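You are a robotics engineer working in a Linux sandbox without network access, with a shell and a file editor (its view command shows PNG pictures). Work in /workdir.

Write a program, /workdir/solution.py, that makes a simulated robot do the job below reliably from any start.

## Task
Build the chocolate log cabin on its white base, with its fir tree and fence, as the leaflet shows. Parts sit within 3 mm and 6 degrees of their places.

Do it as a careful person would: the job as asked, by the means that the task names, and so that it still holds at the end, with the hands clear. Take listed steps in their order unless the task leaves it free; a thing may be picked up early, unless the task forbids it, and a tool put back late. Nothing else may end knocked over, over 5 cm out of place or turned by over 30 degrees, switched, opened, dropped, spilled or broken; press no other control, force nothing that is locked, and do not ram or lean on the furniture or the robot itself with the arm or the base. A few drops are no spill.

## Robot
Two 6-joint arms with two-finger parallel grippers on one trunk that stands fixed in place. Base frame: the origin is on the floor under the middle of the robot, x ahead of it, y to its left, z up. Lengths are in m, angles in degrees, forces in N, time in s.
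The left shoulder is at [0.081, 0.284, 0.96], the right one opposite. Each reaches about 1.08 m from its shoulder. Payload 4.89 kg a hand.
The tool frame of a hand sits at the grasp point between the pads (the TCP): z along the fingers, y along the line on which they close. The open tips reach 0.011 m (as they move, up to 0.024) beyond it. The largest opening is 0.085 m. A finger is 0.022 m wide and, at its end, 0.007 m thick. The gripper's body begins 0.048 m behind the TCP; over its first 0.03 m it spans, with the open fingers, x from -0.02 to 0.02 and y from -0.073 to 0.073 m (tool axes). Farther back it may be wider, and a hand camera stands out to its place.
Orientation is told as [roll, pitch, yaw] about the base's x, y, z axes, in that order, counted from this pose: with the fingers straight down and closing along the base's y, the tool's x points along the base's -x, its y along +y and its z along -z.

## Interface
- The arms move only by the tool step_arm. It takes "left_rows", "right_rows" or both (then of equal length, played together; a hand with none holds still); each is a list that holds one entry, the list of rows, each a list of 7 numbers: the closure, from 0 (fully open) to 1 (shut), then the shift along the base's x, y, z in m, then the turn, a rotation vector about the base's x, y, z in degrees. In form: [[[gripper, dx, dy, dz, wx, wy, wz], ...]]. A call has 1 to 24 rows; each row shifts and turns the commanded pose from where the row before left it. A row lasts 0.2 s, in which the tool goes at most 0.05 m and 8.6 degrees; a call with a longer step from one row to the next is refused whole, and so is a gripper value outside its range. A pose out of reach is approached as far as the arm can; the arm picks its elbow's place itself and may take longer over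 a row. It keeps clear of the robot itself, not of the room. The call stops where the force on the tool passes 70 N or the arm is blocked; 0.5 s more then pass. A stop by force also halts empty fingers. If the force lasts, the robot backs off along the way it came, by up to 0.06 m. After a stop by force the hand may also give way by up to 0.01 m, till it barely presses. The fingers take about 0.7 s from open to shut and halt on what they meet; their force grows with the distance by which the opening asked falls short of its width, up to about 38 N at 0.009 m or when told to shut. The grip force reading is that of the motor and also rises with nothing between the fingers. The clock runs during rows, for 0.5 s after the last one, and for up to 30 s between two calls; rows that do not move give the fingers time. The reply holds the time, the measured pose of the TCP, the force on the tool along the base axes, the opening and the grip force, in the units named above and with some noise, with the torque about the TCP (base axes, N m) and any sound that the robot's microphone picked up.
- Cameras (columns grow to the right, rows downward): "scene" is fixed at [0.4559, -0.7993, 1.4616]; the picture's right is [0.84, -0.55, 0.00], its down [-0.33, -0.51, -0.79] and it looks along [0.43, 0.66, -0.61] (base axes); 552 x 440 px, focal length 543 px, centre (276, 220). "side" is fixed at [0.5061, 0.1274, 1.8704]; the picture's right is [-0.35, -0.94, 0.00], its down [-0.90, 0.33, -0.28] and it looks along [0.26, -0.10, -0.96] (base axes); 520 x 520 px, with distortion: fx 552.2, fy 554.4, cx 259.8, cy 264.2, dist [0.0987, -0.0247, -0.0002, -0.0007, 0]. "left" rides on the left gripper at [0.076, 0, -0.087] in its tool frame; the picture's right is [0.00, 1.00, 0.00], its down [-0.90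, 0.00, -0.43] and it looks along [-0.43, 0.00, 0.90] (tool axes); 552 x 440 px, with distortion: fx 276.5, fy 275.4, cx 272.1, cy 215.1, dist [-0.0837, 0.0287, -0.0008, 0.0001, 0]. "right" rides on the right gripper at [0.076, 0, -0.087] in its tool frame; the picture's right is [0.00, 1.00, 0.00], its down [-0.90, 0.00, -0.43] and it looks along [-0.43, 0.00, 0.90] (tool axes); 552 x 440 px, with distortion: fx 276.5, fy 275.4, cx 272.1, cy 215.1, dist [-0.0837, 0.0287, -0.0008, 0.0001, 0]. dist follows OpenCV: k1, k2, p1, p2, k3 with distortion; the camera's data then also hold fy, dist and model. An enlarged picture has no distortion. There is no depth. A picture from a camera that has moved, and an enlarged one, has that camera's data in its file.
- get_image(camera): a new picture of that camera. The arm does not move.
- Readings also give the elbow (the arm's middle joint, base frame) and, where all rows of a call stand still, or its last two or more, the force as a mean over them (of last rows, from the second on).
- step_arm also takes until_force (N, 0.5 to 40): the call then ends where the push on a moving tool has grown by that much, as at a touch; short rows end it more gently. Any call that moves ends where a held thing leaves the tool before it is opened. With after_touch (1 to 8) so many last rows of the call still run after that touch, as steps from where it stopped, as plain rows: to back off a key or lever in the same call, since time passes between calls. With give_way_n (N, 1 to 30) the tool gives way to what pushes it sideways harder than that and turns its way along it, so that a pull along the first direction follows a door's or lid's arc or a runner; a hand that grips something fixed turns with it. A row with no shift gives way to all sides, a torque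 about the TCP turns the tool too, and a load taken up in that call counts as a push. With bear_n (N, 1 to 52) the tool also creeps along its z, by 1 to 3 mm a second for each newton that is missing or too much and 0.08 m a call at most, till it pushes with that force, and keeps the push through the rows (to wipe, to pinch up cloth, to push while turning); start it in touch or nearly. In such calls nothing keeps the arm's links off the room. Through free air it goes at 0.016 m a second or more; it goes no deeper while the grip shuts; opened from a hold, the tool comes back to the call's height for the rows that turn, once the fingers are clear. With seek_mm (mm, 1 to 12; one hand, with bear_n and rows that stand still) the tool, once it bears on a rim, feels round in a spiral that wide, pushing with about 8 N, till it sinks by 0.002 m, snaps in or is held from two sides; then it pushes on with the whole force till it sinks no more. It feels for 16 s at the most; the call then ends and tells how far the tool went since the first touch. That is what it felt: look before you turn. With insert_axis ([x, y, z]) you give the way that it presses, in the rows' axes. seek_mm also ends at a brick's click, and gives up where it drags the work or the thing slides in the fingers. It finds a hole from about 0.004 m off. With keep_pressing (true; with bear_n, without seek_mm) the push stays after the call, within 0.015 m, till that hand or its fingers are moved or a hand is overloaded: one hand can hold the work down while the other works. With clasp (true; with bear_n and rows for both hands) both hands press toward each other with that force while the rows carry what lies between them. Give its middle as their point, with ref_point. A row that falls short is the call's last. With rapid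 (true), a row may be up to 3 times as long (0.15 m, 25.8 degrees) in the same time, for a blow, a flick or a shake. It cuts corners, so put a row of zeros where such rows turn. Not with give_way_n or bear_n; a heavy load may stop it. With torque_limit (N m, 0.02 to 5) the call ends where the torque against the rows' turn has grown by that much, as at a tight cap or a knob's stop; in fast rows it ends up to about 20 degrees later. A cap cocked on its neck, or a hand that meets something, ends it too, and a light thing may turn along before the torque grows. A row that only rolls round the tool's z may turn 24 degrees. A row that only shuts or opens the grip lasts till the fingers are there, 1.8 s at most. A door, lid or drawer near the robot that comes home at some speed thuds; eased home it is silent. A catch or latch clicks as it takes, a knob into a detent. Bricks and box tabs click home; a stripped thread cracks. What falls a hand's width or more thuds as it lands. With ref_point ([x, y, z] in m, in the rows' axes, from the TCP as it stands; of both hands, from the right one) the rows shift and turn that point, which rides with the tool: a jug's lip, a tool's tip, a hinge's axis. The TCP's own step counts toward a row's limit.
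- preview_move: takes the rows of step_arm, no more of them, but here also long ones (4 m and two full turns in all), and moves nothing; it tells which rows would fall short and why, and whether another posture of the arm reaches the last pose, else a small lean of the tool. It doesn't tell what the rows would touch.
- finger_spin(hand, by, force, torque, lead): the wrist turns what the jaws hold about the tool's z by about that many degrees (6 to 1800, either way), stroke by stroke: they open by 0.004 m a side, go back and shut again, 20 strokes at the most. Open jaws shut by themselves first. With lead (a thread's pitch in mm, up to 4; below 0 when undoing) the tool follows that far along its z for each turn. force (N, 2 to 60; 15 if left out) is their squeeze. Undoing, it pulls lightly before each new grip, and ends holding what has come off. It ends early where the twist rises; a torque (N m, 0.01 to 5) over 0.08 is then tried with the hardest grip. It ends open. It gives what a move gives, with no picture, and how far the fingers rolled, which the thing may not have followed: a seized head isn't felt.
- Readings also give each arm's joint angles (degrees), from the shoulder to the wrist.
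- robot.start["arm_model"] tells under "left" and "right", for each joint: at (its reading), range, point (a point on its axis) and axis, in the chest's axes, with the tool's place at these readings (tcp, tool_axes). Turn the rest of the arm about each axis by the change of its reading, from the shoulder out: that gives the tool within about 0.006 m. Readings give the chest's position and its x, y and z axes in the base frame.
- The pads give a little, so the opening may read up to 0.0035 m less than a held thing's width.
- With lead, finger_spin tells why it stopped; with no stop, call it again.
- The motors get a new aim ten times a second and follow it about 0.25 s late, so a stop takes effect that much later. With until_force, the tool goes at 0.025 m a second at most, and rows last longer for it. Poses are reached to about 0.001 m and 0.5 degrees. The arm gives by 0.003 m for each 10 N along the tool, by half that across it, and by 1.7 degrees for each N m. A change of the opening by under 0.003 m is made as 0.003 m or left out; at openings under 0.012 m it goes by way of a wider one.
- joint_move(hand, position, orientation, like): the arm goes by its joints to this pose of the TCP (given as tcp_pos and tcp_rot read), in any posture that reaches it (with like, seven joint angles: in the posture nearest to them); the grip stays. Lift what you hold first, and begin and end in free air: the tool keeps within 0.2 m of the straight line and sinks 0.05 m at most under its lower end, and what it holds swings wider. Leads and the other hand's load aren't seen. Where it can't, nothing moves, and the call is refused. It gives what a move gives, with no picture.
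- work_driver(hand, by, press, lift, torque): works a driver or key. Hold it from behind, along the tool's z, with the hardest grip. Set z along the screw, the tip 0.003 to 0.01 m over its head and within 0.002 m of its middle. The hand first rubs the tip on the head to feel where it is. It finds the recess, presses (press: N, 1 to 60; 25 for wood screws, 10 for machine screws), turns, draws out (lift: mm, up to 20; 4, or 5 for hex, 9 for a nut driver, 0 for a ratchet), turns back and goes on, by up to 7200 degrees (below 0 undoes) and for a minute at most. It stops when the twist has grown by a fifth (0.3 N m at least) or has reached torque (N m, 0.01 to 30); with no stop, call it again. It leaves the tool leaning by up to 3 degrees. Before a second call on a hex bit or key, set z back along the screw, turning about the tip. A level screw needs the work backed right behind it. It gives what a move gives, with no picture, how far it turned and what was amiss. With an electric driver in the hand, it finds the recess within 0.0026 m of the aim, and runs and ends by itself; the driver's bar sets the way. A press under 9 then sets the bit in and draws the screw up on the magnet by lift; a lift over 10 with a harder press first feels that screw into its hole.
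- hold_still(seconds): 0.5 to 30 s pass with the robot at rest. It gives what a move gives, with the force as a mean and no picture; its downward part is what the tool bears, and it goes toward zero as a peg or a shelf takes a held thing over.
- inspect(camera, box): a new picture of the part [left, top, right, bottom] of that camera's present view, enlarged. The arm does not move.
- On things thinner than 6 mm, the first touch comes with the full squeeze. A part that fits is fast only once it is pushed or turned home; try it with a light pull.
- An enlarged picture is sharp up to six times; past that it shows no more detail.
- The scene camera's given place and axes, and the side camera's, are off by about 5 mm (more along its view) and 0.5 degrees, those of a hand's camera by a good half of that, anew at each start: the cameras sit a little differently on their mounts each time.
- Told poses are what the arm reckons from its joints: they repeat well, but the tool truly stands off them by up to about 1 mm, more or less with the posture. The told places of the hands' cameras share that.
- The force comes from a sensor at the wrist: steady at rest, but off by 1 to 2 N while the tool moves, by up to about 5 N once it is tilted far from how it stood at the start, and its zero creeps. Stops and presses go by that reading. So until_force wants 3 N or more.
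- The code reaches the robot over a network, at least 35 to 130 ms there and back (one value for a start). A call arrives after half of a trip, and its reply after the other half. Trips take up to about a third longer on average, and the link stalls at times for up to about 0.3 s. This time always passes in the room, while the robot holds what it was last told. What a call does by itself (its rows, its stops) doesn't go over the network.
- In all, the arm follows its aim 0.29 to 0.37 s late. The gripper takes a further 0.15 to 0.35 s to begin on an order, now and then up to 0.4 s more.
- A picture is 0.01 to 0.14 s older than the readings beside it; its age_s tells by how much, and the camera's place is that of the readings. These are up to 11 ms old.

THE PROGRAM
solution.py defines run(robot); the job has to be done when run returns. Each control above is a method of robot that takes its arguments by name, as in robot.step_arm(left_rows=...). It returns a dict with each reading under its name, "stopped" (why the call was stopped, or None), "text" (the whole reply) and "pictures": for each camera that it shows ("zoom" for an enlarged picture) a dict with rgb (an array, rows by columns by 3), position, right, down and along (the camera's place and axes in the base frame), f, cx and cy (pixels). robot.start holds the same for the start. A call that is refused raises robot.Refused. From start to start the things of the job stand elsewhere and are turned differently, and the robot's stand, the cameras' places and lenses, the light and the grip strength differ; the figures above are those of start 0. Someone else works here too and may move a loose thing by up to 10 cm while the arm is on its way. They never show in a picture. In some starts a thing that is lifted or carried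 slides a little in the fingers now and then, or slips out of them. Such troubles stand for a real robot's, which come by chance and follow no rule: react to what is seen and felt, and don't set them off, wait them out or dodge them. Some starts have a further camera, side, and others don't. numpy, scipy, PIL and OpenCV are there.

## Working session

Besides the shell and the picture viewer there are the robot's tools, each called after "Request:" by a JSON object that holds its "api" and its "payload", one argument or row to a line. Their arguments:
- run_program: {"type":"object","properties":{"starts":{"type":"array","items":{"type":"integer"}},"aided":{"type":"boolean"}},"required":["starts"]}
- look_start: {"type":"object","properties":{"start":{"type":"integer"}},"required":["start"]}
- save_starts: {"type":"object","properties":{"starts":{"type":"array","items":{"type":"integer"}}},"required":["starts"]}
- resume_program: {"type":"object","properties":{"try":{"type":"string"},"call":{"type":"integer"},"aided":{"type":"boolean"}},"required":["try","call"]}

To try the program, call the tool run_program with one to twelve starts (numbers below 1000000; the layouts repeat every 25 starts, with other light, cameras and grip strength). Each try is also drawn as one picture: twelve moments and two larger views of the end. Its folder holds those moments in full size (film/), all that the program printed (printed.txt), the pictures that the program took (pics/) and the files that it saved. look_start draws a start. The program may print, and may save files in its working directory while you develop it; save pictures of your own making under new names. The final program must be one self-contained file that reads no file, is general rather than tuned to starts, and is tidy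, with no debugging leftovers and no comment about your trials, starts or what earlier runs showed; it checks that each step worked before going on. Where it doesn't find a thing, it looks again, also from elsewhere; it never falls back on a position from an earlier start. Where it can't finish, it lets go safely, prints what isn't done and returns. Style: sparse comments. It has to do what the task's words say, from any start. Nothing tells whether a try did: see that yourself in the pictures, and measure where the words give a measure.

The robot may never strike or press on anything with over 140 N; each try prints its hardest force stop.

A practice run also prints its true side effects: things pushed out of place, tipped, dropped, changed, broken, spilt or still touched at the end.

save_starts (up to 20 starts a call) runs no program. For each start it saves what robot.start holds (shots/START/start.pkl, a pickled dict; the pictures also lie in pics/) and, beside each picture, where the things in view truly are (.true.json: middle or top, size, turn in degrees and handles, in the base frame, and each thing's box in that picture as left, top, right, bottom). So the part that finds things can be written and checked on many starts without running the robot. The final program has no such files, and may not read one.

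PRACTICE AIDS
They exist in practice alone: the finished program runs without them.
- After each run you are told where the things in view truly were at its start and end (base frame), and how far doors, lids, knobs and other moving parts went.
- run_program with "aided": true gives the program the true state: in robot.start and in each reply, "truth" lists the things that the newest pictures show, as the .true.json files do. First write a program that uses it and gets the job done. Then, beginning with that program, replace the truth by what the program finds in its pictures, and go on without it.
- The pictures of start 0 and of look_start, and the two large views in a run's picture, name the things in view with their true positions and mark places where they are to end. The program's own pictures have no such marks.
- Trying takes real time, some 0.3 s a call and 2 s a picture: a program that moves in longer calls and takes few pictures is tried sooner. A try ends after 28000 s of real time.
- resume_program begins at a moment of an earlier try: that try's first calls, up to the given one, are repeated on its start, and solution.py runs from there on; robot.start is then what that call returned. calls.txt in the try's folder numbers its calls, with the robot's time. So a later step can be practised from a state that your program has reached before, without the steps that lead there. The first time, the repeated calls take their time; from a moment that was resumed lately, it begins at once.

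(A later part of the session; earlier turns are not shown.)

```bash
    def check_seat(self, arm, step):
        scene = self.scene
        part = scene.built[step] = Thing(STEPS[step][0], scene.place(step))
        views = [arm.picture(part.bounds(0.012)), arm.picture(scene.base.bounds(5 * MM))]
        if not (scene.refit_fixture(scene.base, views) and scene.sits(views[:1], step, part)):
            raise Setback(part.middle)

    def put_aside(self, move):
        holds = Holds(self.scene, move.arm, move.part, move.part.pose, False, among=[move.grasp])
        aside = best_detour(self.scene, *[[(0, holds, move.grasp)]] * 2)
        back = dataclasses.replace(move, goal=move.part.pose, early=0.0)
        if not (aside and self.deliver(aside) or self.deliver(back)):
            raise GiveUp("the %s could not be put down" % move.part.kind.name)

    def draw_nearer(self, fixture, handle):
        """Slides a fixture a little toward the arm that works at the rack; False if that can't be done."""
        scene = self.scene
        arm = nearest_arm(self.arms, scene.fixtures.get(RACK, fixture).middle)
        others = [t for t in scene.things(fixture) if t.clearance([fixture], 0.01) > MM]
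        ways = [turn("z", heading(arm.shoulder - fixture.middle) + yaw)[:3, 0] * length
                for length in (DRAG, 0.7 * DRAG, 0.4 * DRAG) for yaw in (0, -20, 20, -40, 40)]
        ways = [way for way in ways if Thing(fixture.kind, shift(*way) @ fixture.pose).clearance(others, 0.02) > 0.012]
        around = scene if handle in scene.loose else Scene()
        holds = [Holds(around, arm, handle, handle.pose, True) for arm in self.arms]
        move = best_move(holds, holds)
        if fixture in self.dragged or not ways or not move:
            return False
        self.grip(move, sighted=handle in scene.loose)
        self.dragged.add(fixture)
        move.arm.follow([shift(*ways[0]) @ move.arm.aim], pace=0.004, until_force=30)
        trace("DRAGGED", ways[0] / MM, move.arm.force)
        move.arm.follow([move.arm.pose])
        self.let_go(move.arm)
        self.review(fixture.middle)
        return True

    # the whole

    def advance(self, step, tries):
        scene, kind = self.scene, STEPS[step][0]
        if not scene.built and not can_finish(scene, self.arms):
            sill = Thing(SHORT_LOG, scene.base.pose @ at(CABIN[0] + HALF_LONG, CABIN[1], SLAB, 90) @ SHORT_LOG.rests[0])
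            self.draw_nearer(scene.base, sill)
        parts = [part for part in scene.loose if part.kind is kind]
        if not parts:
            if tries > 4:
                raise GiveUp("no %s was found" % kind.name)
            raise Setback(scene.base.middle)
        in_the_way = [part for part in parts if part.clearance([scene.base, *scene.built.values()], 0.01) < 3 * MM]
        for part in parts:
            if part.doubtful:
                self.study(part)
        move = (in_the_way and plan(scene, self.arms, in_the_way, scene.place(step), 11 * tries)
                or plan(scene, self.arms, parts, scene.place(step), 11 * tries))
        if not move:
            fences = [part for part in scene.loose if part.kind is FENCE and kind in IN_RACK]
            if not (fences and RACK in scene.fixtures and self.draw_nearer(scene.fixtures[RACK], fences[0])):
                raise GiveUp("no arm can bring the %s to its place" % kind.name)
            return
        trace("MOVE", step, kind.name, move.arm.name, move.cost, move.skew, move.early / MM, move.part.middle / MM, "to", move.goal[:3, 3] / MM, move.goal[2, :3], lean(move.goal @ grasps_of(kind).poses[move.grasp]), grasps_of(kind).widths[move.grasp])
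        self.take(move)
        if not self.deliver(move):
            self.put_aside(move)
            raise Setback(move.goal[:3, 3])

    def build(self):
        scene, tries = self.scene, collections.Counter()
        self.survey()
        while scene.steps_left():
            step = scene.steps_left()[0]
            tries[step] += 1
            if tries[step] > MOST_TRIES:
                raise GiveUp("the %s would not go to its place" % STEPS[step][0].name)
            try:
                self.advance(step, tries[step])
            except Setback as setback:
                trace("SETBACK", setback.args[0] / MM)
                self.review(*setback.args)
            if not scene.steps_left():
                self.review(scene.base.middle)

    def withdraw(self):
        for arm in sorted(self.arms, key=lambda arm: arm.load is None):
            if arm.load:
                arm.follow([raised(arm.aim, self.scene.table - arm.held.bottom)], pace=0.005, until_force=4)
                self.let_go(arm)
            self.go(arm, arm.home)


def run(robot):
    builder = Builder(robot)
    try:
        builder.build()
    except (GiveUp, robot.Refused) as reason:
        left = collections.Counter(STEPS[step][0].name for step in builder.scene.steps_left())
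        print("Not finished: %s. Not in place: %s." % (reason, ", ".join("%d x %s" % item[::-1] for item in left.items())))
    builder.withdraw()


E
sed -i 's/t in S.built) for/t in S.built.values()) for/' dev/hooks.py
python - <<'E'
s=open('/workdir/dev/util.py').read()
s=s.replace("if isinstance(t.kind,Kind): (S.built if b else S.loose).append(t)","if isinstance(t.kind,Kind):\n            if b: B=[T for n,T,b in v.p['things'] if n=='base'][0]; S.built[min(range(18),key=lambda i:gap(B@STEPS[i][1],T)[0]+(STEPS[i][0] is not t.kind))]=t\n            else: S.loose.append(t)")
open('/workdir/dev/util.py','w').write(s)
for f in 't13.py','t17.py':
    s=open('/workdir/'+f).read()
    s=s.replace("S.built.append(Thing(kind,S.base.pose@P))","S.built[len(S.built)]=Thing(kind,S.base.pose@P)").replace("S.built.append(Thing(k,S.base.pose@P))","S.built[len(S.built)]=Thing(k,S.base.pose@P)").replace("not m.final","kind.miss(m.goal,S.base.pose@P)[0]>.001").replace("out=[]\n    for kind,P","out=[can_finish(S,ARMS),round(time.time()-t)]\n    for kind,P")
    open('/workdir/'+f,'w').write(s)
E
export OMP_NUM_THREADS=1 OPENBLAS_NUM_THREADS=1; python t13.py $(seq 0 2 24) > tmp/p0.txt 2>&1 & python t13.py $(seq 1 2 23) > tmp/p1.txt 2>&1; wait; sort -n tmp/p[01].txt | sed -E 's/\/x-?[0-9]+//g; s/ ->[-0-9.,]+//g; s/\] [a-z ]+:/]/g'
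```

```text
                                 ~~~~~~~~~~~~~~~~~~~~~~~~~~~~~~~~~~~~~~~^~~~~~~~~~~~~~~~~~~~
                                 ~~~~~~~~~~~~~~~~~~~~~~~~~~~~~~~~~~~~~~~^~~~~~~~~~~~~~~~~~~~
    detour = best_detour(scene, [first for first in firsts if first[1].part is part], seconds)
    detour = best_detour(scene, [first for first in firsts if first[1].part is part], seconds)
    m=plan(S,ARMS,parts,S.base.pose@P,11*(1+_))
    m=plan(S,ARMS,parts,S.base.pose@P,11*(1+_))
    move = carry_toward(scene, arms, parts, [place], detour_cost, kind.glide)
    move = carry_toward(scene, arms, parts, [place], detour_cost, kind.glide)
    others = scene.things(part, *[scene.base, scene.fixtures.get(RACK)] * (n < len(propped)))
    others = scene.things(part, *[scene.base, scene.fixtures.get(RACK)] * (n < len(propped)))
  File "/workdir/src/f_plan.py", line 225, in best_detour
  File "/workdir/src/f_plan.py", line 225, in best_detour
  File "/workdir/src/f_plan.py", line 261, in carry_toward
  File "/workdir/src/f_plan.py", line 261, in carry_toward
  File "/workdir/src/f_plan.py", line 270, in plan
  File "/workdir/src/f_plan.py", line 270, in plan
  File "/workdir/t13.py", line 22, in <module>
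  File "/workdir/t13.py", line 22, in <module>
Traceback (most recent call last):
Traceback (most recent call last):
TypeError: can't multiply sequence by non-int of type 'numpy.bool'
TypeError: can't multiply sequence by non-int of type 'numpy.bool'
1 True 5 door:R19/t18 upper:R21/t27/e8 24 s
```

```bash
cd /workdir && ls && wc -l src/*.py && cat src/a_geom.py src/b_parts.py
```

```text
build.sh
dev
mont.py
pics
runs
sh.py
shots
solution.py
src
start0
t1.py
t10.py
t11.py
t12.py
t13.py
t14.py
t15.py
t16.py
t17.py
t18.py
t19.py
t2.py
t20.py
t21.py
t22.py
t23.py
t3.py
t4.py
t5.py
t6.py
t7.py
t8.py
t9.py
tab.py
tmp
tr.sh
  188 src/a_geom.py
  167 src/b_parts.py
  268 src/c_vision.py
  239 src/d_arm.py
  252 src/e_scene.py
  299 src/f_plan.py
  349 src/g_build.py
 1762 total
"""Builds the chocolate log cabin with its fir tree and fence."""
import collections
import dataclasses
import functools
import itertools

import cv2
import numpy as np
from scipy import ndimage
from scipy.optimize import least_squares
from scipy.spatial import ConvexHull
from scipy.spatial.transform import Rotation

MM = 1e-3
DEG = np.pi / 180
HANDS = ("left", "right")
UP = np.array([0.0, 0.0, 1.0])
UNITS = np.repeat([MM, DEG], 3)
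TABLE = 0.74


# ---------------------------------------------------------------- poses (4 x 4)

def shift(x=0.0, y=0.0, z=0.0):
    T = np.eye(4)
    T[:3, 3] = x, y, z
    return T


def turn(axis, degrees):
    i, j = {"x": (1, 2), "y": (2, 0), "z": (0, 1)}[axis]
    c, s = np.cos(degrees * DEG), np.sin(degrees * DEG)
    T = np.eye(4)
    T[i, i], T[i, j], T[j, i], T[j, j] = c, -s, s, c
    return T


def frame(R, p):
    T = np.eye(4)
    T[:3, :3], T[:3, 3] = R, p
    return T


def inv(T):
    return frame(T[:3, :3].T, -T[:3, :3].T @ T[:3, 3])


def apply(T, points):
    return np.asarray(points) @ T[:3, :3].T + T[:3, 3]


def motion(v):
    return frame(Rotation.from_rotvec(v[3:]).as_matrix(), v[:3])


def twist(T):
    return np.r_[T[:3, 3], Rotation.from_matrix(T[:3, :3]).as_rotvec()]


def gap(A, B):
    """Distance and angle (degrees) between two poses."""
    v = twist(inv(A) @ B)
    return np.linalg.norm(v[:3]), np.linalg.norm(v[3:]) / DEG


def raised(T, height):
    return shift(z=height) @ T


def swivel(T, point, degrees):
    """The pose turned about the vertical through a point."""
    return shift(*point) @ turn("z", degrees) @ shift(*-point) @ T


def heading(v):
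    return np.arctan2(v[1], v[0]) / DEG


def lean(T):
    return np.arccos(np.clip(abs(T[2, 2]), 0, 1)) / DEG


def wrap(degrees, period=360):
    return (degrees + period / 2) % period - period / 2


def unit(v):
    return v / np.maximum(np.linalg.norm(v, axis=-1, keepdims=True), 1e-12)


DOWN = turn("y", 180)


# ---------------------------------------------------------------- shapes

class Shape:
    """A union of convex solids (given in mm) with sample points along its edges."""

    def __init__(self, solids, marks=(), step=2.5):
        self.solids = [np.array(s, float) * MM for s in solids]
        self.corners = np.vstack(self.solids)
        self.low, self.high = self.corners.min(0), self.corners.max(0)
        self.middle = (self.low + self.high) / 2
        self.radius = np.linalg.norm(self.corners - self.middle, axis=1).max()
        hulls = [ConvexHull(s) for s in self.solids]
        faces = [np.unique(h.equations.round(7), axis=0) for h in hulls]
        most = max(len(f) for f in faces)
        self.planes = np.array([np.resize(f, (most, 4)) for f in faces], np.float32)
        edges = []
        for h in hulls:
            for i, around in enumerate(h.neighbors):
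                for k, j in enumerate(around):
                    if i < j and h.equations[i, :3] @ h.equations[j, :3] < 0.97:
                        edges.append(h.points[np.delete(h.simplices[i], k)])
        points, along = self.sample(edges, step * MM)
        keep = self.creased(points, along)
        self.points, self.along = points[keep], along[keep]
        if len(marks):
            points, along = self.sample(np.array(marks) * MM, step * MM)
            self.points, self.along = np.vstack([self.points, points]), np.vstack([self.along, along])
        self.outline = np.vstack([self.corners, self.points])

    @staticmethod
    def sample(edges, step):
        points, along = [], []
        for a, b in edges:
            length = np.linalg.norm(b - a)
            if length > 2 * MM:
                n = max(1, round(length / step))
                points += [a + (b - a) * (k + 0.5) / n for k in range(n)]
                along += [(b - a) / length] * n
        return np.array(points), np.array(along)

    def creased(self, points, along):
        """False where an edge is only a seam between two solids."""
        u = unit(np.cross(along, [0.31, 0.57, 0.76]))
        v = np.cross(along, u)
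        inside = np.mean([self.distance(points + 0.2 * MM * (np.cos(a) * u + np.sin(a) * v)) < 1e-6
                          for a in np.arange(0, 360, 10) * DEG], axis=0)
        return (abs(inside - 0.5) > 0.04) & (inside < 0.9)

    def distance(self, points):
        """A lower bound of the distance to the shape, negative inside."""
        d = self.planes[..., :3] @ np.asarray(points, np.float32).T + self.planes[..., 3:]
        return d.max(1).min(0)

    def nearest(self, points, limit):
        near = ((points > self.low - limit) & (points < self.high + limit)).all(1)
        return min(limit, self.distance(points[near]).min()) if near.any() else limit

    def hides(self, eye, points, grow=-0.05 * MM):
        normals, offsets = self.planes[..., :3], self.planes[..., 3:] - np.float32(grow)
        here = normals @ points.T.astype(np.float32) + offsets
        there = normals @ eye[:, None].astype(np.float32) + offsets
        t = here / np.where(here == there, np.float32(1e-12), here - there)
        enter = np.where(here > 0, np.where(there > 0, 2, t), 0).max(1)
        leave = np.where(there > 0, t, 1).min(1)
        return (enter < leave).any(0)


def box(x, y, z):
    return list(itertools.product(x, y, z))


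def span(middle, width):
    return middle - width / 2, middle + width / 2


def plate(outline, thickness):
    return [(x, y, z) for x, z in outline for y in span(0, thickness)]


def bar(section, ends):
    return [(x, y, z) for y, z in section for x in ends]


def mirrored(half):
    return list(half) + [(-a, b) for a, b in half]


def loop(points):
    return list(zip(points, points[1:] + points[:1]))


def rim(x, y, z):
    return loop([(x[0], y[0], z), (x[1], y[0], z), (x[1], y[1], z), (x[0], y[1], z)])


# ---------------------------------------------------------------- the kit (mm)

SLAB, SILL, COURSE, SOCKET, TRUNK, RACK_TOP, RACK_FLOOR = 25.0, 29.7, 9.0, 7.0, 13.5, 18.0, 6.0
CABIN, HALF_LONG, HALF_SHORT, PEG = (-32.0, 16.0), 45.0, 32.0, 36.0
LOG_SIDE = [(8.9, 3.1), (7.6, 6.4), (3.5, 8.9)]


def at(x=0.0, y=0.0, z=0.0, yaw=0.0):
    return shift(x * MM, y * MM, z * MM) @ turn("z", yaw)


def notched(notch, section):
    end = notch + 19.3
    stretches = (-end, -notch - 10), (10 - notch, notch - 10), (notch + 10, end)
    return ([bar(section, ends) for ends in stretches]
            + [box(span(x, 20), span(0, 17.8), span(0, 9)) for x in (-notch, notch)])


def log_solids(notch):
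    return notched(notch, mirrored(LOG_SIDE + [(y, -z) for y, z in LOG_SIDE]))


def gable_solids():
    beam = notched(HALF_SHORT, mirrored([(8.9, 4.5)] + [(y, -z) for y, z in LOG_SIDE]))
    return beam + [plate(mirrored([(46.1, 4.5), (46.1, 8.9), (0, 37)]), 11.85)]


def roof_solids():
    ends = span(0, 132)
    slopes = [bar([(y, 0), (y, 5.9), (0, 41.7), (0, 35.5)], ends) for y in (-57.9, 57.9)]
    ridge = bar(mirrored([(8, 36), (8, 50.7), (5.2, 53.5)]), ends)
    peg = box(span(PEG, 11), span(0, 11), (52, 62.6)) + box(span(PEG, 8.1), span(0, 8.1), [64.6])
    return slopes + [ridge, peg]


def tenon(half, foot):
    return [(half - 1.2, foot), (half, foot + 1.2)]


def fence_solids():
    post = mirrored(tenon(4.9, 0) + [(4.9, 37.4)])
    return ([plate([(x + middle, z) for x, z in post], 7.85) for middle in (-24, 24)]
            + [box(span(0, 71.4), span(0, 5.7), z) for z in ((13.8, 20.3), (26.7, 33.3))])


def tree_solids(slot_on_top):
    tiers = [[(4.5, 0), (30, 0), (15, 22), (4.5, 22)], [(4.5, 22), (24, 22), (10, 42), (4.5, 42)],
             [(4.5, 42), (17, 42), (5.8, 62), (4.5, 59 if slot_on_top else 62)]]
    outlines = [[(side * x, z) for x, z in tier] for tier in tiers for side in (-1, 1)]
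    if slot_on_top:
        outlines += [mirrored([(4.5, 0), (4.5, 31)]), mirrored(tenon(15, -TRUNK) + [(15, 0)])]
    else:
        outlines += [mirrored([(4.5, 31), (4.5, 62)]), mirrored([(5.8, 62), (0, 76)])]
    return [plate(outline, 7.85) for outline in outlines]


def sill_solids():
    return [apply(at(CABIN[0] + x, CABIN[1], SILL, 90), np.array(solid) * MM) / MM
            for x in (-HALF_LONG, HALF_LONG) for solid in log_solids(HALF_SHORT)]


def base_shape():
    solids = [box(span(0, 259.7), span(0, 179.6), (0, 8.4)), box(span(0, 232), span(0, 152), (1, SLAB))]
    sockets = (-32, -31, 31.4), (76, 34, 31.4), (42, -52, 11.4), (90, -52, 11.4)
    return Shape(solids + sill_solids(), [e for x, y, n in sockets for e in rim(span(x, n), span(y, 9.4), SLAB)])


def trim_shape():
    """The dark pieces of the base."""
    return Shape([box(span(x, 14), span(0, 180), (0, 8.4)) for x in (-123, 123)]
                 + [box(span(0, 260), span(y, 14), (0, 8.4)) for y in (-83, 83)] + sill_solids(), step=50)


def rack_shape():
    slots = (0, 0, 33), (95, 0, 61), (10, 51.2, 33), (105, 51.2, 63)
    marks = [e for x, y, n in slots for e in rim(span(x, n), span(y, 10.2), RACK_TOP)]
    return Shape([box((-32.4, 155), (-19, 70), (0, RACK_TOP))], marks)


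class Kind(Shape):
    """A kind of part. Each of the `grips` gives axes along whose y it can be pinched, and its width there;
    `entry` is the height over its seat at which it meets its neighbours; from `glide` it slides home by itself."""

    def __init__(self, name, solids, grips, entry, glide=0, turns=2, reversible=False, white_ridge=0, **options):
        super().__init__(solids, **options)
        self.name, self.grips, self.entry, self.glide = name, grips, entry * MM, glide * MM
        self.symmetries = [turn("x", over) @ turn("z", 360 * k / turns)
                           for over in (0, 180)[:1 + reversible] for k in range(turns)]
        cloud = np.array(box(*np.linspace(self.low, self.high, 30).T))
        cloud = cloud[self.distance(cloud) < 0.01 * MM]
        self.centre = cloud.mean(0)
        dark = cloud[(self.distance(cloud) < -MM) & (abs(cloud[:, 1]) >= white_ridge * MM)]
        dark = np.random.default_rng(0).permutation(dark)[:60]
        self.dark_points = dark[np.argsort(np.linalg.norm(dark - self.centre, axis=1))]
        self.outline = np.vstack([self.outline, [solid.mean(0) for solid in self.solids]])

    def rests(self):
        """The distinct ways to lie steadily on the level z = 0, the upright one first."""
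        rests = []
        for plane in sorted(ConvexHull(self.corners).equations, key=lambda plane: plane[2]):
            if any(T[2, :3] @ S[:3, :3] @ plane[:3] < -0.999 for T in rests for S in self.symmetries):
                continue
            T = frame(Rotation.align_vectors([-UP], [plane[:3]])[0].as_matrix(), -plane[3] * UP)
            corners, centre = apply(T, self.corners), apply(T, self.centre)
            foot = ConvexHull(corners[corners[:, 2] < 0.05 * MM, :2])
            if -(foot.equations @ [*centre[:2], 1]).max() > 0.1 * centre[2]:
                rests.append(T)
        return rests

    def period(self, T):
        """The least turn about the vertical that leaves the part looking the same."""
        return 360 / sum(T[2, :3] @ S[:3, :3] @ T[2, :3] > 0.999 for S in self.symmetries)

    def doubles(self, T):
        """The poses that are hard to tell from this one at a distance."""
        if self is ROOF:
            return [T @ turn("z", 180)]
        if self is CHIMNEY:
            return [T @ turn("x", 90), T @ turn("y", 90)]
        return [T @ turn("x", roll) for roll in range(30, 180, 30) if self.grips is LOG_GRIPS]

    def miss(self, T, place):
        """Distance and angle from a place, whichever way round the part is."""
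        return min((gap(T @ shift(*self.middle), place @ S @ shift(*self.middle)) for S in self.symmetries),
                   key=lambda miss: miss[1])


ACROSS, ENDWISE, UPRIGHT = np.eye(4), turn("z", 90), turn("x", 90)
Grip = collections.namedtuple("Grip", "axes width on_corners", defaults=[False])
LOG_GRIPS = [Grip(turn("x", roll), 18.8 if roll % 90 else 17.8) for roll in (0, 21.5, 58.6, 90, -58.6, -21.5)]
TREE_GRIPS = [Grip(ACROSS, 7.85), Grip(ENDWISE, 48, True)]

BASE, TRIM, RACK = base_shape(), trim_shape(), rack_shape()
LEAFLET = Shape([plate([(0, 0), (0, 3), (154, 269), (190, 0)], 424)], step=8)
LONG_LOG = Kind("long log", log_solids(HALF_LONG), LOG_GRIPS, 9, reversible=True)
SHORT_LOG = Kind("short log", log_solids(HALF_SHORT), LOG_GRIPS, 9, reversible=True)
GABLE = Kind("gable", gable_solids(), [Grip(ACROSS, 17.8), Grip(ACROSS, 11.85), Grip(UPRIGHT, 45.9, True)], 9)
DOOR = Kind("door", [plate(mirrored(tenon(15, 0) + [(15, 43.3), (11.9, 50.8), (4.8, 54.9)]), 7.85)],
            [Grip(ENDWISE, 30), Grip(ACROSS, 7.85)], SOCKET, step=1.5)
ROOF = Kind("roof", roof_solids(), [Grip(ACROSS, 16)], 5, turns=1, white_ridge=14)
CHIMNEY = Kind("chimney", [box(span(0, 21), span(0, 21), span(0, 26))], [Grip(ACROSS, 21), Grip(ENDWISE, 21)], 11.5,
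               turns=4, reversible=True, marks=[e for z in (-13, 13) for e in rim((-7, 7), (-7, 7), z)], step=1.5)
LOWER_TREE = Kind("lower tree half", tree_solids(True), TREE_GRIPS, SOCKET, step=2)
UPPER_TREE = Kind("upper tree half", tree_solids(False), TREE_GRIPS, 62, glide=16, step=2)
FENCE = Kind("fence", fence_solids(), [Grip(ACROSS, 5.7), Grip(ENDWISE, 71.4)], SOCKET, step=2)
IN_RACK = {DOOR: at(0, 0, RACK_FLOOR), FENCE: at(95, 0, RACK_FLOOR),
           LOWER_TREE: at(10, 51.2, RACK_FLOOR + TRUNK), UPPER_TREE: at(105, 51.2, RACK_FLOOR)}


def leaflet_steps():
    """Each part in the leaflet's order, with its pose on the base."""
    steps = []
    for course, kind in enumerate([LONG_LOG, SHORT_LOG] * 2 + [LONG_LOG, GABLE], 1):
        for side in (-1, 1):
            place = at(0, side * HALF_SHORT) if kind is LONG_LOG else at(side * HALF_LONG, yaw=90)
            steps.append((kind, at(*CABIN, SILL + course * COURSE) @ place))
    roof, tree = at(*CABIN, SILL + 6 * COURSE + 0.8), at(76, 34, SLAB - SOCKET + TRUNK)
    return steps + [(DOOR, at(-32, -31, SLAB - SOCKET)), (ROOF, roof), (CHIMNEY, roof @ at(PEG, 0, 66.5)),
                    (LOWER_TREE, tree), (UPPER_TREE, tree @ turn("z", 90)), (FENCE, at(66, -52, SLAB - SOCKET))]


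STEPS = leaflet_steps()
# A gable that has fallen flat is righted by way of standing on its end against the edge of the base.
PROPPED = [turn("z", yaw) @ at(out + 22, along, 51.3) @ turn("y", -90)
           for yaw, out, half in ((0, 116, 60), (180, 116, 60), (90, 76, 100), (270, 76, 100))
           for along in range(-half, half + 1, 40)]
```

```bash
cd /workdir && cat src/c_vision.py src/d_arm.py
```

```text
# ---------------------------------------------------------------- pictures

class View:
    """A picture without distortion and the pose of the camera that took it."""

    def __init__(self, picture, mount=np.eye(4), blockers=()):
        self.rgb = np.asarray(picture["rgb"], np.uint8)
        self.smooth = cv2.GaussianBlur(self.rgb.astype(np.float32), (0, 0), 0.8)
        self.told = camera_pose(picture)
        self.pose = self.told @ mount
        self.focal = np.array([picture["f"], picture.get("fy", picture["f"])])
        self.centre = np.array([picture["cx"], picture["cy"]]) - 0.5
        self.size = np.array(self.rgb.shape[1::-1])
        self.blockers = list(blockers)

    @property
    def eye(self):
        return self.pose[:3, 3]

    def project(self, points):
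        q = apply(inv(self.pose), points)
        return q[..., :2] / np.maximum(q[..., 2:], 1e-3) * self.focal + self.centre

    def on_level(self, pixels, z):
        xy = (np.asarray(pixels, float) - self.centre) / self.focal
        rays = np.concatenate([xy, np.ones_like(xy[..., :1])], -1) @ self.pose[:3, :3].T
        return self.eye + rays * (z - self.eye[2]) / np.minimum(rays[..., 2:], -1e-3)

    def shows(self, points, others=(), margin=3):
        pixels = self.project(points)
        seen = ((pixels > margin) & (pixels < self.size - 1 - margin)).all(1)
        for grow, things in ((0.8 * MM, self.blockers), (-0.3 * MM, others)):
            for shape, T in things:
                if seen.any():
                    back = inv(T)
                    seen[seen] = ~shape.hides(apply(back, self.eye), apply(back, points[seen]), grow)
        return seen

    def colours(self, pixels):
        flat = pixels.reshape(len(pixels), -1, 2).astype(np.float32)
        found = cv2.remap(self.smooth, flat[..., 0], flat[..., 1], cv2.INTER_LINEAR,
                          borderMode=cv2.BORDER_REPLICATE)
        return found.reshape(*pixels.shape[:-1], 3)

    def silhouette(self, shape, T):
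        mask = np.zeros(self.rgb.shape[:2], np.uint8)
        for solid in shape.solids:
            pixels = np.clip(self.project(apply(T, solid)), -4000, 4000)
            cv2.fillConvexPoly(mask, cv2.convexHull((pixels * 8).round().astype(np.int32)), 1, shift=3)
        return mask

    def scale(self, point):
        return self.focal[0] / max(apply(inv(self.pose), point)[2], 0.05)

    def free(self, others=()):
        """The pixels that neither the hand nor one of the other things covers."""
        covered = np.zeros(self.rgb.shape[:2], np.uint8)
        for shape, T in [*self.blockers, *others]:
            covered |= self.silhouette(shape, T)
        return cv2.dilate(covered, np.ones((7, 7))) == 0

    def gloom(self):
        """Below 0 for the table's own colour, up to 1 in deep shadow, mostly more for chocolate of any colour."""
        small = cv2.medianBlur(cv2.resize(self.rgb, None, fx=0.25, fy=0.25, interpolation=cv2.INTER_AREA), 5)
        n = int(0.14 * self.scale(self.on_level(self.size / 2, TABLE + 0.05)) / 4) | 1
        ground = cv2.morphologyEx(small, cv2.MORPH_CLOSE, np.ones((n, n)))
        ratio = (self.smooth + 1) / (cv2.resize(ground, tuple(self.size)) + np.float32(1))
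        least, most = ratio.min(2), ratio.max(2)
        return (0.62 - least + 0.5 * (1 - least / most)) / 0.25

    def darkness(self):
        return np.clip(self.gloom, 0, 1)


def camera_pose(picture):
    axes = np.column_stack([picture[k] for k in ("right", "down", "along")])
    return frame(Rotation.from_matrix(axes).as_matrix(), picture["position"])


class Edges:
    """The steps of colour found in a view across the visible edges of a shape."""

    def __init__(self, view, shape, T, reach, others=()):
        self.view = view
        seen = ~shape.hides(apply(inv(T), view.eye), shape.points)
        seen[seen] = view.shows(apply(T, shape.points[seen]), others)
        points, along = shape.points[seen], shape.along[seen]
        pixels = view.project(apply(T, points))
        scale = view.focal[0] / apply(inv(view.pose) @ T, points)[:, 2]
        tangent = view.project(apply(T, points + MM * along)) - pixels
        keep = np.linalg.norm(tangent, axis=1) > 0.2 * MM * scale
        self.points, self.pixels, self.scale = points[keep], pixels[keep], scale[keep]
        self.count = len(self.points)
        if not self.count:
            return
        tangent = unit(tangent[keep])
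        self.normal = tangent[:, ::-1] * [1, -1]
        n = int(np.clip(reach * np.median(self.scale), 3, 70)) + 2
        offsets = np.arange(-n, n + 1)
        line = self.pixels[:, None] + offsets[:, None] * self.normal[:, None]
        profile = np.mean([view.colours(line + k * tangent[:, None]) for k in (-1.5, 0, 1.5)], axis=0)
        slope = np.linalg.norm(profile[:, 2:] - profile[:, :-2], axis=2)
        before, peak, after = slope[:, :-2], slope[:, 1:-1], slope[:, 2:]
        wide = cv2.blur(slope, (9, 1))[:, 1:-1]
        strength = np.where((peak > before) & (peak >= after), np.maximum(peak - 0.7 * wide - 1.0, 0), 0)
        place = offsets[2:-2] + 0.5 * (after - before) / np.maximum(2 * peak - before - after, 1e-3)
        best = np.argsort(-strength, axis=1)[:, :5]
        self.place = np.take_along_axis(place, best, 1)
        strength = np.take_along_axis(strength, best, 1)
        self.strength = strength / (strength + 8)

    def match(self, T, blur):
        """Per sample: the way to its edge in pixels, the trust in that, and the tolerance used."""
        moved = ((self.view.project(apply(T, self.points)) - self.pixels) * self.normal).sum(1)
        miss = self.place - moved[:, None]
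        sigma = np.maximum(blur * self.scale, 0.7)
        like = self.strength * np.exp(-0.5 * np.minimum((miss / sigma[:, None]) ** 2, 60))
        share = like ** 2 / ((like ** 2).sum(1, keepdims=True) + 1e-12)
        return (share * miss).sum(1), like.max(1), sigma

    def jacobian(self, T):
        to_camera = inv(self.view.pose) @ T
        q = apply(to_camera, self.points)
        n = self.normal * self.view.focal / q[:, 2:]
        g = np.column_stack([n, -(n * q[:, :2]).sum(1) / q[:, 2]]) @ to_camera[:3, :3]
        return np.hstack([g, np.cross(self.points, g)])


class Fit:
    """The pose near a guess at which the edges of a shape lie on those of the views.

    `slack` holds the expected errors of the guess (3 in mm, 3 in degrees), in level axes or those of `about`.
    """

    def __init__(self, views, shape, guess, slack, reach=4 * MM, others=(), start=None, about=None):
        seen_from = inv(shift(*guess[:3, 3]) if about is None else about) @ guess
        R, p = seen_from[:3, :3], seen_from[:3, 3]
        root = np.block([[R, np.cross(p, R.T).T], [0 * R, R]]) / (np.array(slack) * UNITS)[:, None]
        prior = root.T @ root
        self.pose = guess if start is None else start
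        self.score, self.count, self.info = 0.0, 0, prior
        while True:
            found = [e for e in (Edges(v, shape, self.pose, reach, others) for v in views) if e.count]
            if not found:
                return
            for blur in reach * np.array([0.5, 0.5, 0.35, 0.25, 0.18]):
                info, pull = prior.copy(), -prior @ twist(inv(guess) @ self.pose)
                for edges in found:
                    miss, trust, sigma = edges.match(self.pose, blur)
                    J = edges.jacobian(self.pose)
                    weighted = J.T * (0.3 * trust / sigma ** 2)
                    info += weighted @ J
                    pull += weighted @ miss
                self.pose = self.pose @ motion(np.linalg.solve(info, pull))
            if reach < 0.7 * MM:
                break
            reach /= 2
        trust = np.concatenate([e.match(self.pose, 0.25 * MM)[1] for e in found])
        self.score, self.count, self.info = trust.mean(), len(trust), info


class Darkness:
    """A grid over the table that tells how dark each spot looks in the views."""

    def __init__(self, views, area, table, known=(), cell=3 * MM):
        self.low, self.cell = np.r_[area[0], table], cell
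        self.size = tuple(np.ceil(np.subtract(area[1], area[0]) / cell).astype(int))
        self.sources = [(v, np.dstack([v.darkness, np.ones_like(v.darkness)]) * v.free(known)[..., None]) for v in views]
        self.layer = functools.cache(self.layer)

    def tally(self, k):
        """For each spot of a layer, the sum of its darkness over the views and the number of views that show it."""
        total = np.zeros((*self.size, 2), np.float32)
        for view, source in self.sources:
            P = (inv(view.pose) @ shift(*self.low + [0, 0, k * self.cell]))[:3]
            K = np.vstack([np.column_stack([np.diag(view.focal), view.centre]), UP])
            H = K @ np.column_stack([P[:, 1] * self.cell, P[:, 0] * self.cell, P[:, 3]])
            total += cv2.warpPerspective(source, H, total.shape[1::-1], flags=cv2.WARP_INVERSE_MAP | 1)
        return total[..., 0], total[..., 1]

    def layer(self, k):
        dark, shown = self.tally(k)
        return dark / np.maximum(shown, 0.5)

    def blobs(self, z):
        """Numbers the dark patches at a height, each with its surroundings; 0 is bare."""
        dark = ndimage.binary_opening(self.layer(round((z - self.low[2]) / self.cell)) > 0.55, np.ones((2, 2)))
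        away, nearest = ndimage.distance_transform_edt(~dark, return_indices=True)
        return np.where(away * self.cell < 0.012, ndimage.label(dark)[0][tuple(nearest)], 0)

    def mean(self, points, cells):
        """The mean darkness of the points, shifted over the table to each of the cells."""
        levels = np.round((points[:, 2] - self.low[2]) / self.cell).astype(int)
        steps = np.round(points / self.cell).astype(int) @ [self.size[1], 1, 0]
        return np.mean([self.layer(k).take(cells + step, mode="clip") for k, step in zip(levels, steps)], axis=0)

    def matches(self, dark, light, regions, step, count=1, period=360):
        """For each region, the shifts and turns on the table that best put `dark` and `light` points on such spots."""
        cells = np.flatnonzero(regions)
        yaws = np.arange(0, period, step)
        turns = [turn("z", yaw) @ shift(*-dark[0, :2]) for yaw in yaws]
        inside = np.array([self.mean(apply(T, dark), cells) for T in turns])
        scores = inside - 0.6 * np.array([self.mean(apply(T, light), cells) for T in turns])
        for region in range(1, regions.max() + 1):
            here = np.flatnonzero(regions.flat[cells] == region)
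            left = scores[:, here]
            for _ in range(count):
                n, k = np.unravel_index(left.argmax(), left.shape)
                if inside[n, here[k]] > 0.6 and left[n, k] > 0.3:
                    yield shift(*self.low[:2] + np.multiply(divmod(cells[here[k]], self.size[1]), self.cell)) @ turns[n]
                left[abs(wrap(yaws - yaws[n], period)) < 35] = -1

    def evidence(self, solids, height=0.17):
        """For each spot above the table: 1 if it is dark for no known reason, below 0 if it is light or taken."""
        dark, shown = np.moveaxis([self.tally(k) for k in range(round(height / self.cell))], 0, -1)
        field = 0.4 + (2.6 * dark - 2 * shown) / len(self.sources)
        cells = np.argwhere(field > -0.5)
        for shape, T in solids:
            local = apply(inv(T), self.low + cells * self.cell)
            taken = ((local > shape.low) & (local < shape.high)).all(1)
            taken[taken] = shape.distance(local[taken]) < 0
            field[tuple(cells[taken].T)] = -2
        return field

    def tumbled(self, field, points, count):
        """Poses, turned any way, that best put the points on the evidence."""
        seeds, rng = np.argwhere(ndimage.uniform_filter(field, 2) > 0.62), np.random.default_rng(0)
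        if len(seeds) < 10:
            return []

        def score(R, p):
            cells = R @ ((points - points.mean(0)) / self.cell).T + p[..., None]
            return ndimage.map_coordinates(field, cells.transpose(1, 0, 2), order=1, cval=-2).mean(1)

        R, p = Rotation.random(12000, 0).as_matrix(), rng.choice(seeds, 12000).astype(float)
        scores = score(R, p)
        for keep, step in (600, 1), (250, 0.5), (count, 0.2):
            R, p, scores = (column[np.argsort(-scores)[:keep]] for column in (R, p, scores))
            for _ in range(40):
                Q = Rotation.from_rotvec(rng.normal(0, 0.15 * step, p.shape)).as_matrix() @ R
                q = p + rng.normal(0, step, p.shape)
                tried = score(Q, q)
                better = tried > scores
                R[better], p[better], scores[better] = Q[better], q[better], tried[better]
        return [frame(R[n], self.low + p[n] * self.cell) @ shift(*-points.mean(0))
                for n in np.argsort(-scores) if scores[n] > max(0.3, scores.max() - 0.15)]


def surroundings(corners):
    """Points on the ground just around something."""
    ways = np.array([turn("z", yaw)[:3, 0] for yaw in range(10, 360, 20)])
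    points = corners[(ways @ corners.T).argmax(1)] + 7 * MM * ways
    points[:, 2] = corners[:, 2].min()
    return np.vstack([share * points + (1 - share) * np.roll(points, 1, axis=0) for share in (0.25, 0.75)])


def contrast(view, shape, T, others=()):
    """How dark the view is inside the shape's outline, and how much of that darkness goes on outside it."""
    inside, scale = view.silhouette(shape, T), view.scale(T[:3, 3])
    inner = np.r_[view.gloom[(inside > 0) & view.free()], 0]
    away, around = cv2.distanceTransform(1 - inside, cv2.DIST_L2, 3) / scale / MM, view.free(others)
    alike = np.clip(2.5 * view.gloom / max(np.median(inner), 1.5) - 0.7, 0, 1) * around
    worst = cv2.blur(alike * (abs(away - 8) < 2), (round(16 * MM * scale),) * 2).max()
    return np.clip(inner, 0, 1).mean(), np.r_[alike[(abs(away - 4) < 2) & around], 0].mean() + worst


# ---------------------------------------------------------------- the arms

FULL_OPENING = 85.4
STRETCH, SIDESTEP, WRIST, TOOL, LINK_RADIUS = 0.816, 0.134, 0.1, 0.242, 0.06
PARKED_ARM = Shape([box((-150, 60), (-90, 90), (-30, 400))], step=25)


def tip_reach(opening):
    """How far the finger tips reach beyond the TCP at an opening (mm)."""
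    return np.sqrt(57 ** 2 - (opening / 2 - 5.7) ** 2) - 33


@functools.cache
def gripper_shape(opening):
    a, t = opening / 2, tip_reach(opening)
    knuckle = [(53, -62 - 0.25 * opening), (66 + 0.06 * opening, -67 - 0.25 * opening)]
    finger = [
        box((-11, 11), (a, a + 7), (t - 38, t)),
        box((-8, 8), (a + 6, a + 13.5), (t - 42, t - 6)),
        bar([(a + 1, t - 38), (a + 13, t - 38), (a + 31, t - 44), (a + 34, t - 58), (a + 1, t - 58)], (-14, 14)),
        bar([(a + 34, t - 49), (a + 20, t - 56)] + knuckle, (-14, 14)),
        bar([(0.8 * a + 2, t - 54), (0.8 * a + 16, t - 54), (7, -84), (21, -84)], (-20, 20)),
    ]
    body = [
        bar(mirrored([(22, -49), (42, -80), (42, -100)]), (-20, 20)),
        bar(mirrored(knuckle + [(40, -100)]), (-14, 14)),
        [(43 * np.cos(k * 45 * DEG), 43 * np.sin(k * 45 * DEG), z) for k in range(8) for z in (-98, -190)],
        box((-57, -30), (-22, 22), (-120, -79)),
    ]
    camera = plate([(60, -92), (90, -77), (101, -101), (71, -115), (36, -127), (36, -115)], 44)
    solids = finger + [np.array(s) * [1, -1, 1] for s in finger] + body
    return Shape(solids + [camera], step=4), Shape(solids, step=50)


def pad_shape(opening):
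    """The finger pads as their own camera sees them."""
    a, t = opening / 2, tip_reach(opening) - 0.3
    corner = [(5.5 + 5.5 * np.cos(k), t - 5.5 + 5.5 * np.sin(k)) for k in np.linspace(0, np.pi / 2, 9)]
    outline = mirrored([(11, t - 37)] + corner)
    solids = [[(x, side * y, z) for x, z in outline for y in (a, a + 6.45)] for side in (-1, 1)]
    x, z = corner[3]
    return Shape(solids, [((x, side * a, z), (x, side * (a + 6.45), z)) for side in (-1, 1)], step=1)


class Kinematics:
    """A posture is: azimuth, reach and height of the forearm's end, wrist pitch, wrist swing, spin."""

    def __init__(self, shoulder, side):
        self.shoulder, self.side = np.array(shoulder), side
        self.home = shift(*self.shoulder + [0.46, 0, 0.09]) @ DOWN
        self.keep_out = Thing(PARKED_ARM, shift(*self.home[:3, 3] * [1, -1, 1]))

    def posture(self, T):
        (xx, xy, xz), (yx, yy, yz), (zx, zy, zz) = np.moveaxis(T[..., :3, :3], (-1, -2), (0, 1))
        x, y, z = np.moveaxis(T[..., :3, 3] - TOOL * T[..., :3, 2] - self.shoulder, -1, 0)
        azimuth = np.arctan2(y, x) - np.arcsin(self.side * SIDESTEP / np.maximum(np.hypot(x, y), SIDESTEP))
        c, s = np.cos(azimuth), np.sin(azimuth)
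        pitch, swing = np.arctan2(c * zx + s * zy, -zz), np.arcsin(np.clip(c * zy - s * zx, -1, 1))
        level, steep = np.cos(pitch), np.sin(pitch)
        spin = np.arctan2(level * (c * yx + s * yy) + steep * yz, -level * (c * xx + s * xy) - steep * xz)
        return np.array([azimuth, c * x + s * y - WRIST * level, z - WRIST * steep, pitch, swing, spin])

    def spare_reach(self, T):
        """How much further the arm could stretch at these poses; negative where it can't take them."""
        _, out, up, pitch, swing, spin = self.posture(T)
        fine = (out > 0.28) & (abs(pitch) < 95 * DEG) & (abs(swing) < 66 * DEG)
        spare = np.minimum(STRETCH - np.hypot(out, up), (172 - abs(spin) / DEG) * 2 * MM)
        return np.where(fine, spare, -1)

    def joints(self, q):
        """The TCP's pose, and points along the forearm and the wrist."""
        plane = shift(*self.shoulder) @ turn("z", q[0] / DEG)
        first = np.array([q[1], 0, q[2]])
        second = first + [0, self.side * SIDESTEP, 0]
        wrist = shift(*second) @ turn("y", -q[3] / DEG) @ shift(WRIST)
        tool = wrist @ turn("x", q[4] / DEG) @ DOWN @ turn("z", q[5] / DEG) @ shift(z=TOOL)
        links = [np.linspace(first / 2, first, 9), np.linspace(first, second, 4), np.linspace(second, wrist[:3, 3], 3)]
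        return plane @ tool, apply(plane, np.vstack(links))

    def between(self, A, B):
        """Poses on the way by the joints from A to B, about a row apart."""
        q, r = self.posture(A), self.posture(B)
        poses = [self.joints(p)[0] for p in np.linspace(q, r, 9)]
        rows = 8 * np.max([np.divide(gap(*pair), (0.043, 7.6)) for pair in itertools.pairwise(poses)])
        return [self.joints(p)[0] for p in np.linspace(q, r, int(rows) + 2)[1:]]

    def drawn_in(self, T):
        """The pose, drawn toward the shoulder as far as the reach demands."""
        inward = unit((self.shoulder - T[:3, 3]) * [1, 1, 0])
        for _ in range(60):
            if np.hypot(*self.posture(T)[1:3]) < STRETCH - 2 * MM:
                break
            T = shift(*inward * 2 * MM) @ T
        return T

    def column(self, T, height):
        """Poses from T up to a height above it, as straight as the reach allows."""
        steps = np.linspace(0, height, int(np.ceil(height / 0.03)) + 1)[1:]
        return [T] + [self.drawn_in(raised(T, step)) for step in steps]


def row(A, B):
    return np.r_[B[:3, 3] - A[:3, 3], twist(B @ inv(A))[3:] / DEG]


class Arm(Kinematics):
    def __init__(self, robot, name):
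        start = robot.start
        shoulder = np.add(start["chest position"], start["arm_model"][name]["point"][0])
        super().__init__(shoulder, 1 if name == "right" else -1)
        self.robot, self.name = robot, name
        self.read(start)
        self.aim, self.closure = self.pose, 0.0
        self.mount, self.mount_readings = np.eye(4), []
        self.lens = start["pictures"][name]
        self.note_mount(self.lens)
        self.load, self.load_width = None, 0.0

    def read(self, reply):
        R = Rotation.from_euler("xyz", reply[self.name + "_tcp_rot"], degrees=True).as_matrix()
        self.pose = frame(R, reply[self.name + "_tcp_pos"]) @ DOWN
        self.opening = reply[self.name + "_gripper_width"] / MM
        self.force = np.array(reply[self.name + "_ft_force"])
        self.grip_force = reply[self.name + "_grasp_force"]

    def note_mount(self, picture):
        self.mount_readings.append(twist(inv(self.pose) @ camera_pose(picture)))
        self.told_mount = motion(np.mean(self.mount_readings, axis=0))

    @property
    def camera(self):
        return self.told_mount @ self.mount

    @property
    def held(self):
        return Thing(self.load.kind, self.pose @ self.load.pose)

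    def facing(self, T, distance):
        """The pose, fingers down in the axes of T, in which the camera sees T's origin clear of the fingers."""
        return T @ DOWN @ shift(*-apply(self.camera, distance * unit(np.array([0, -0.22, 1]))))

    def step(self, rows, **options):
        rows = [[self.closure, *map(float, numbers)] for numbers in rows]
        reply = self.robot.step_arm(**{self.name + "_rows": [rows]}, **options)
        self.read(reply)
        return reply["stopped"]

    def open_to(self, opening):
        self.closure = float(np.clip(1 - opening / FULL_OPENING, 0, 1))
        for _ in range(3):
            before = self.opening
            self.step(np.zeros((2, 6)))
            if abs(self.opening - opening) < 1.5 or abs(self.opening - before) < 0.3:
                break

    def pinches(self, width):
        """Whether something of about this width keeps the fingers apart."""
        if abs(self.opening - width) > 3 or self.grip_force < 4:
            self.step(np.zeros((3, 6)))
        return abs(self.opening - width) < 3

    def follow(self, poses, pace=0.045, **options):
        """Moves through the poses by at most `pace` a row; False if that ended early."""
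        path = [self.aim]
        for T in poses:
            origin, v = path[-1], twist(inv(path[-1]) @ T)
            n = int(max(np.linalg.norm(v[:3]) / pace, np.linalg.norm(v[3:]) / min(8 * DEG, 6 * pace))) + 1
            path += [origin @ motion(v * k / n) for k in range(1, n + 1)]
        for first in range(0, len(path) - 1, 24):
            part = path[first:first + 25]
            stopped = self.step([row(A, B) for A, B in itertools.pairwise(part)], **options)
            far, angle = gap(part[-1], self.pose)
            if stopped or far > 4 * MM or angle > 2.5:
                self.aim = self.pose
                return False
            self.aim = part[-1]
            if not options:
                self.aim = self.aim @ motion(0.25 * twist(inv(self.aim) @ self.pose))
        return True

    def settle(self, T, within=0.3 * MM):
        """Goes to a pose and corrects for the friction in the joints."""
        if np.dot(gap(T, self.aim), (1 / MM, 1)) > 2:
            self.follow([T], pace=0.005, until_force=6)
        for _ in range(3):
            far, angle = gap(T, self.pose)
            if max(far, angle * MM) < within or far > 4 * MM or angle > 3:
                break
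            self.step([0.8 * row(self.pose, T)])
        self.aim = self.pose
        return gap(T, self.pose)[0] < 1.5 * MM

    def picture(self, points):
        """An enlarged view of the points from where the hand is."""
        q = apply(inv(self.pose @ self.camera), points)
        pixels = q[:, :2] / np.maximum(q[:, 2:], 0.02) * self.lens["f"] + [self.lens["cx"], self.lens["cy"]]
        size = np.array(self.lens["rgb"].shape[1::-1])
        low, high = np.clip(pixels.min(0), 0, size), np.clip(pixels.max(0), 0, size)
        half = size / 2 * np.clip(((high - low) / size).max(), 0.2, 1)
        middle = np.clip((low + high) / 2, half, size - half)
        window = [int(round(v)) for v in (*(middle - half), *(middle + half))]
        picture = self.robot.inspect(camera=self.name, box=window)["pictures"]["zoom"]
        self.note_mount(picture)
        self.pose = camera_pose(picture) @ inv(self.told_mount)
        hand = Thing(gripper_shape(round(self.opening))[1], self.pose)
        return View(picture, self.mount, [hand, self.held] if self.load else [hand])

    def calibrate(self, base_views, base, finger_views):
        """Finds how the camera truly sits on the hand. Returns the base's pose, or None if the views disagree."""
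        def sighting(view, fit, doubt):
            spread = np.linalg.inv(fit.info) + np.diag((doubt * UNITS) ** 2)
            return inv(view.pose) @ fit.pose, np.linalg.cholesky(np.linalg.inv(spread)).T

        fits = [(v, Fit([v], BASE, base, (8, 8, 8, 1, 1, 3), 10 * MM)) for v in base_views]
        trace("base scores", np.array([f.score for _, f in fits]))
        sightings = [(v.told, None, *sighting(v, fit, np.repeat([0.3, 0.05], 3))) for v, fit in fits if fit.score > 0.4]
        count = len(sightings)
        if count < 4:
            return None
        for view, tool, opening in finger_views:
            fit = Fit([view], pad_shape(opening), tool, (3, 3, 3, 0.4, 0.4, 0.4), 6 * MM)
            trace("finger score", fit.score)
            if fit.score > 0.35:
                sightings.append((view.told, tool, *sighting(view, fit, np.repeat([0.25, 0.4], 3))))

        def misses(x):
            mount, moved = motion(x[:6] * UNITS), base @ motion(x[6:] * UNITS)
            level = np.r_[x[:6] / np.repeat([3, 0.4], 3), moved[2, :2] / (0.03 * DEG), (moved[2, 3] - TABLE) / MM]
            return np.concatenate([weight @ twist(inv(moved if T is None else T) @ told @ mount @ seen)
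                                   for told, T, seen, weight in sightings] + [level])

        result = least_squares(misses, np.zeros(12), loss="soft_l1", f_scale=2)
        trace("calibration", self.name, result.x, "\n", result.fun[:-9].reshape(-1, 6))
        if abs(result.fun[:6 * count]).max() > 7:
            return None
        self.mount = motion(result.x[:6] * UNITS)
        return base @ motion(result.x[6:] * UNITS)
```

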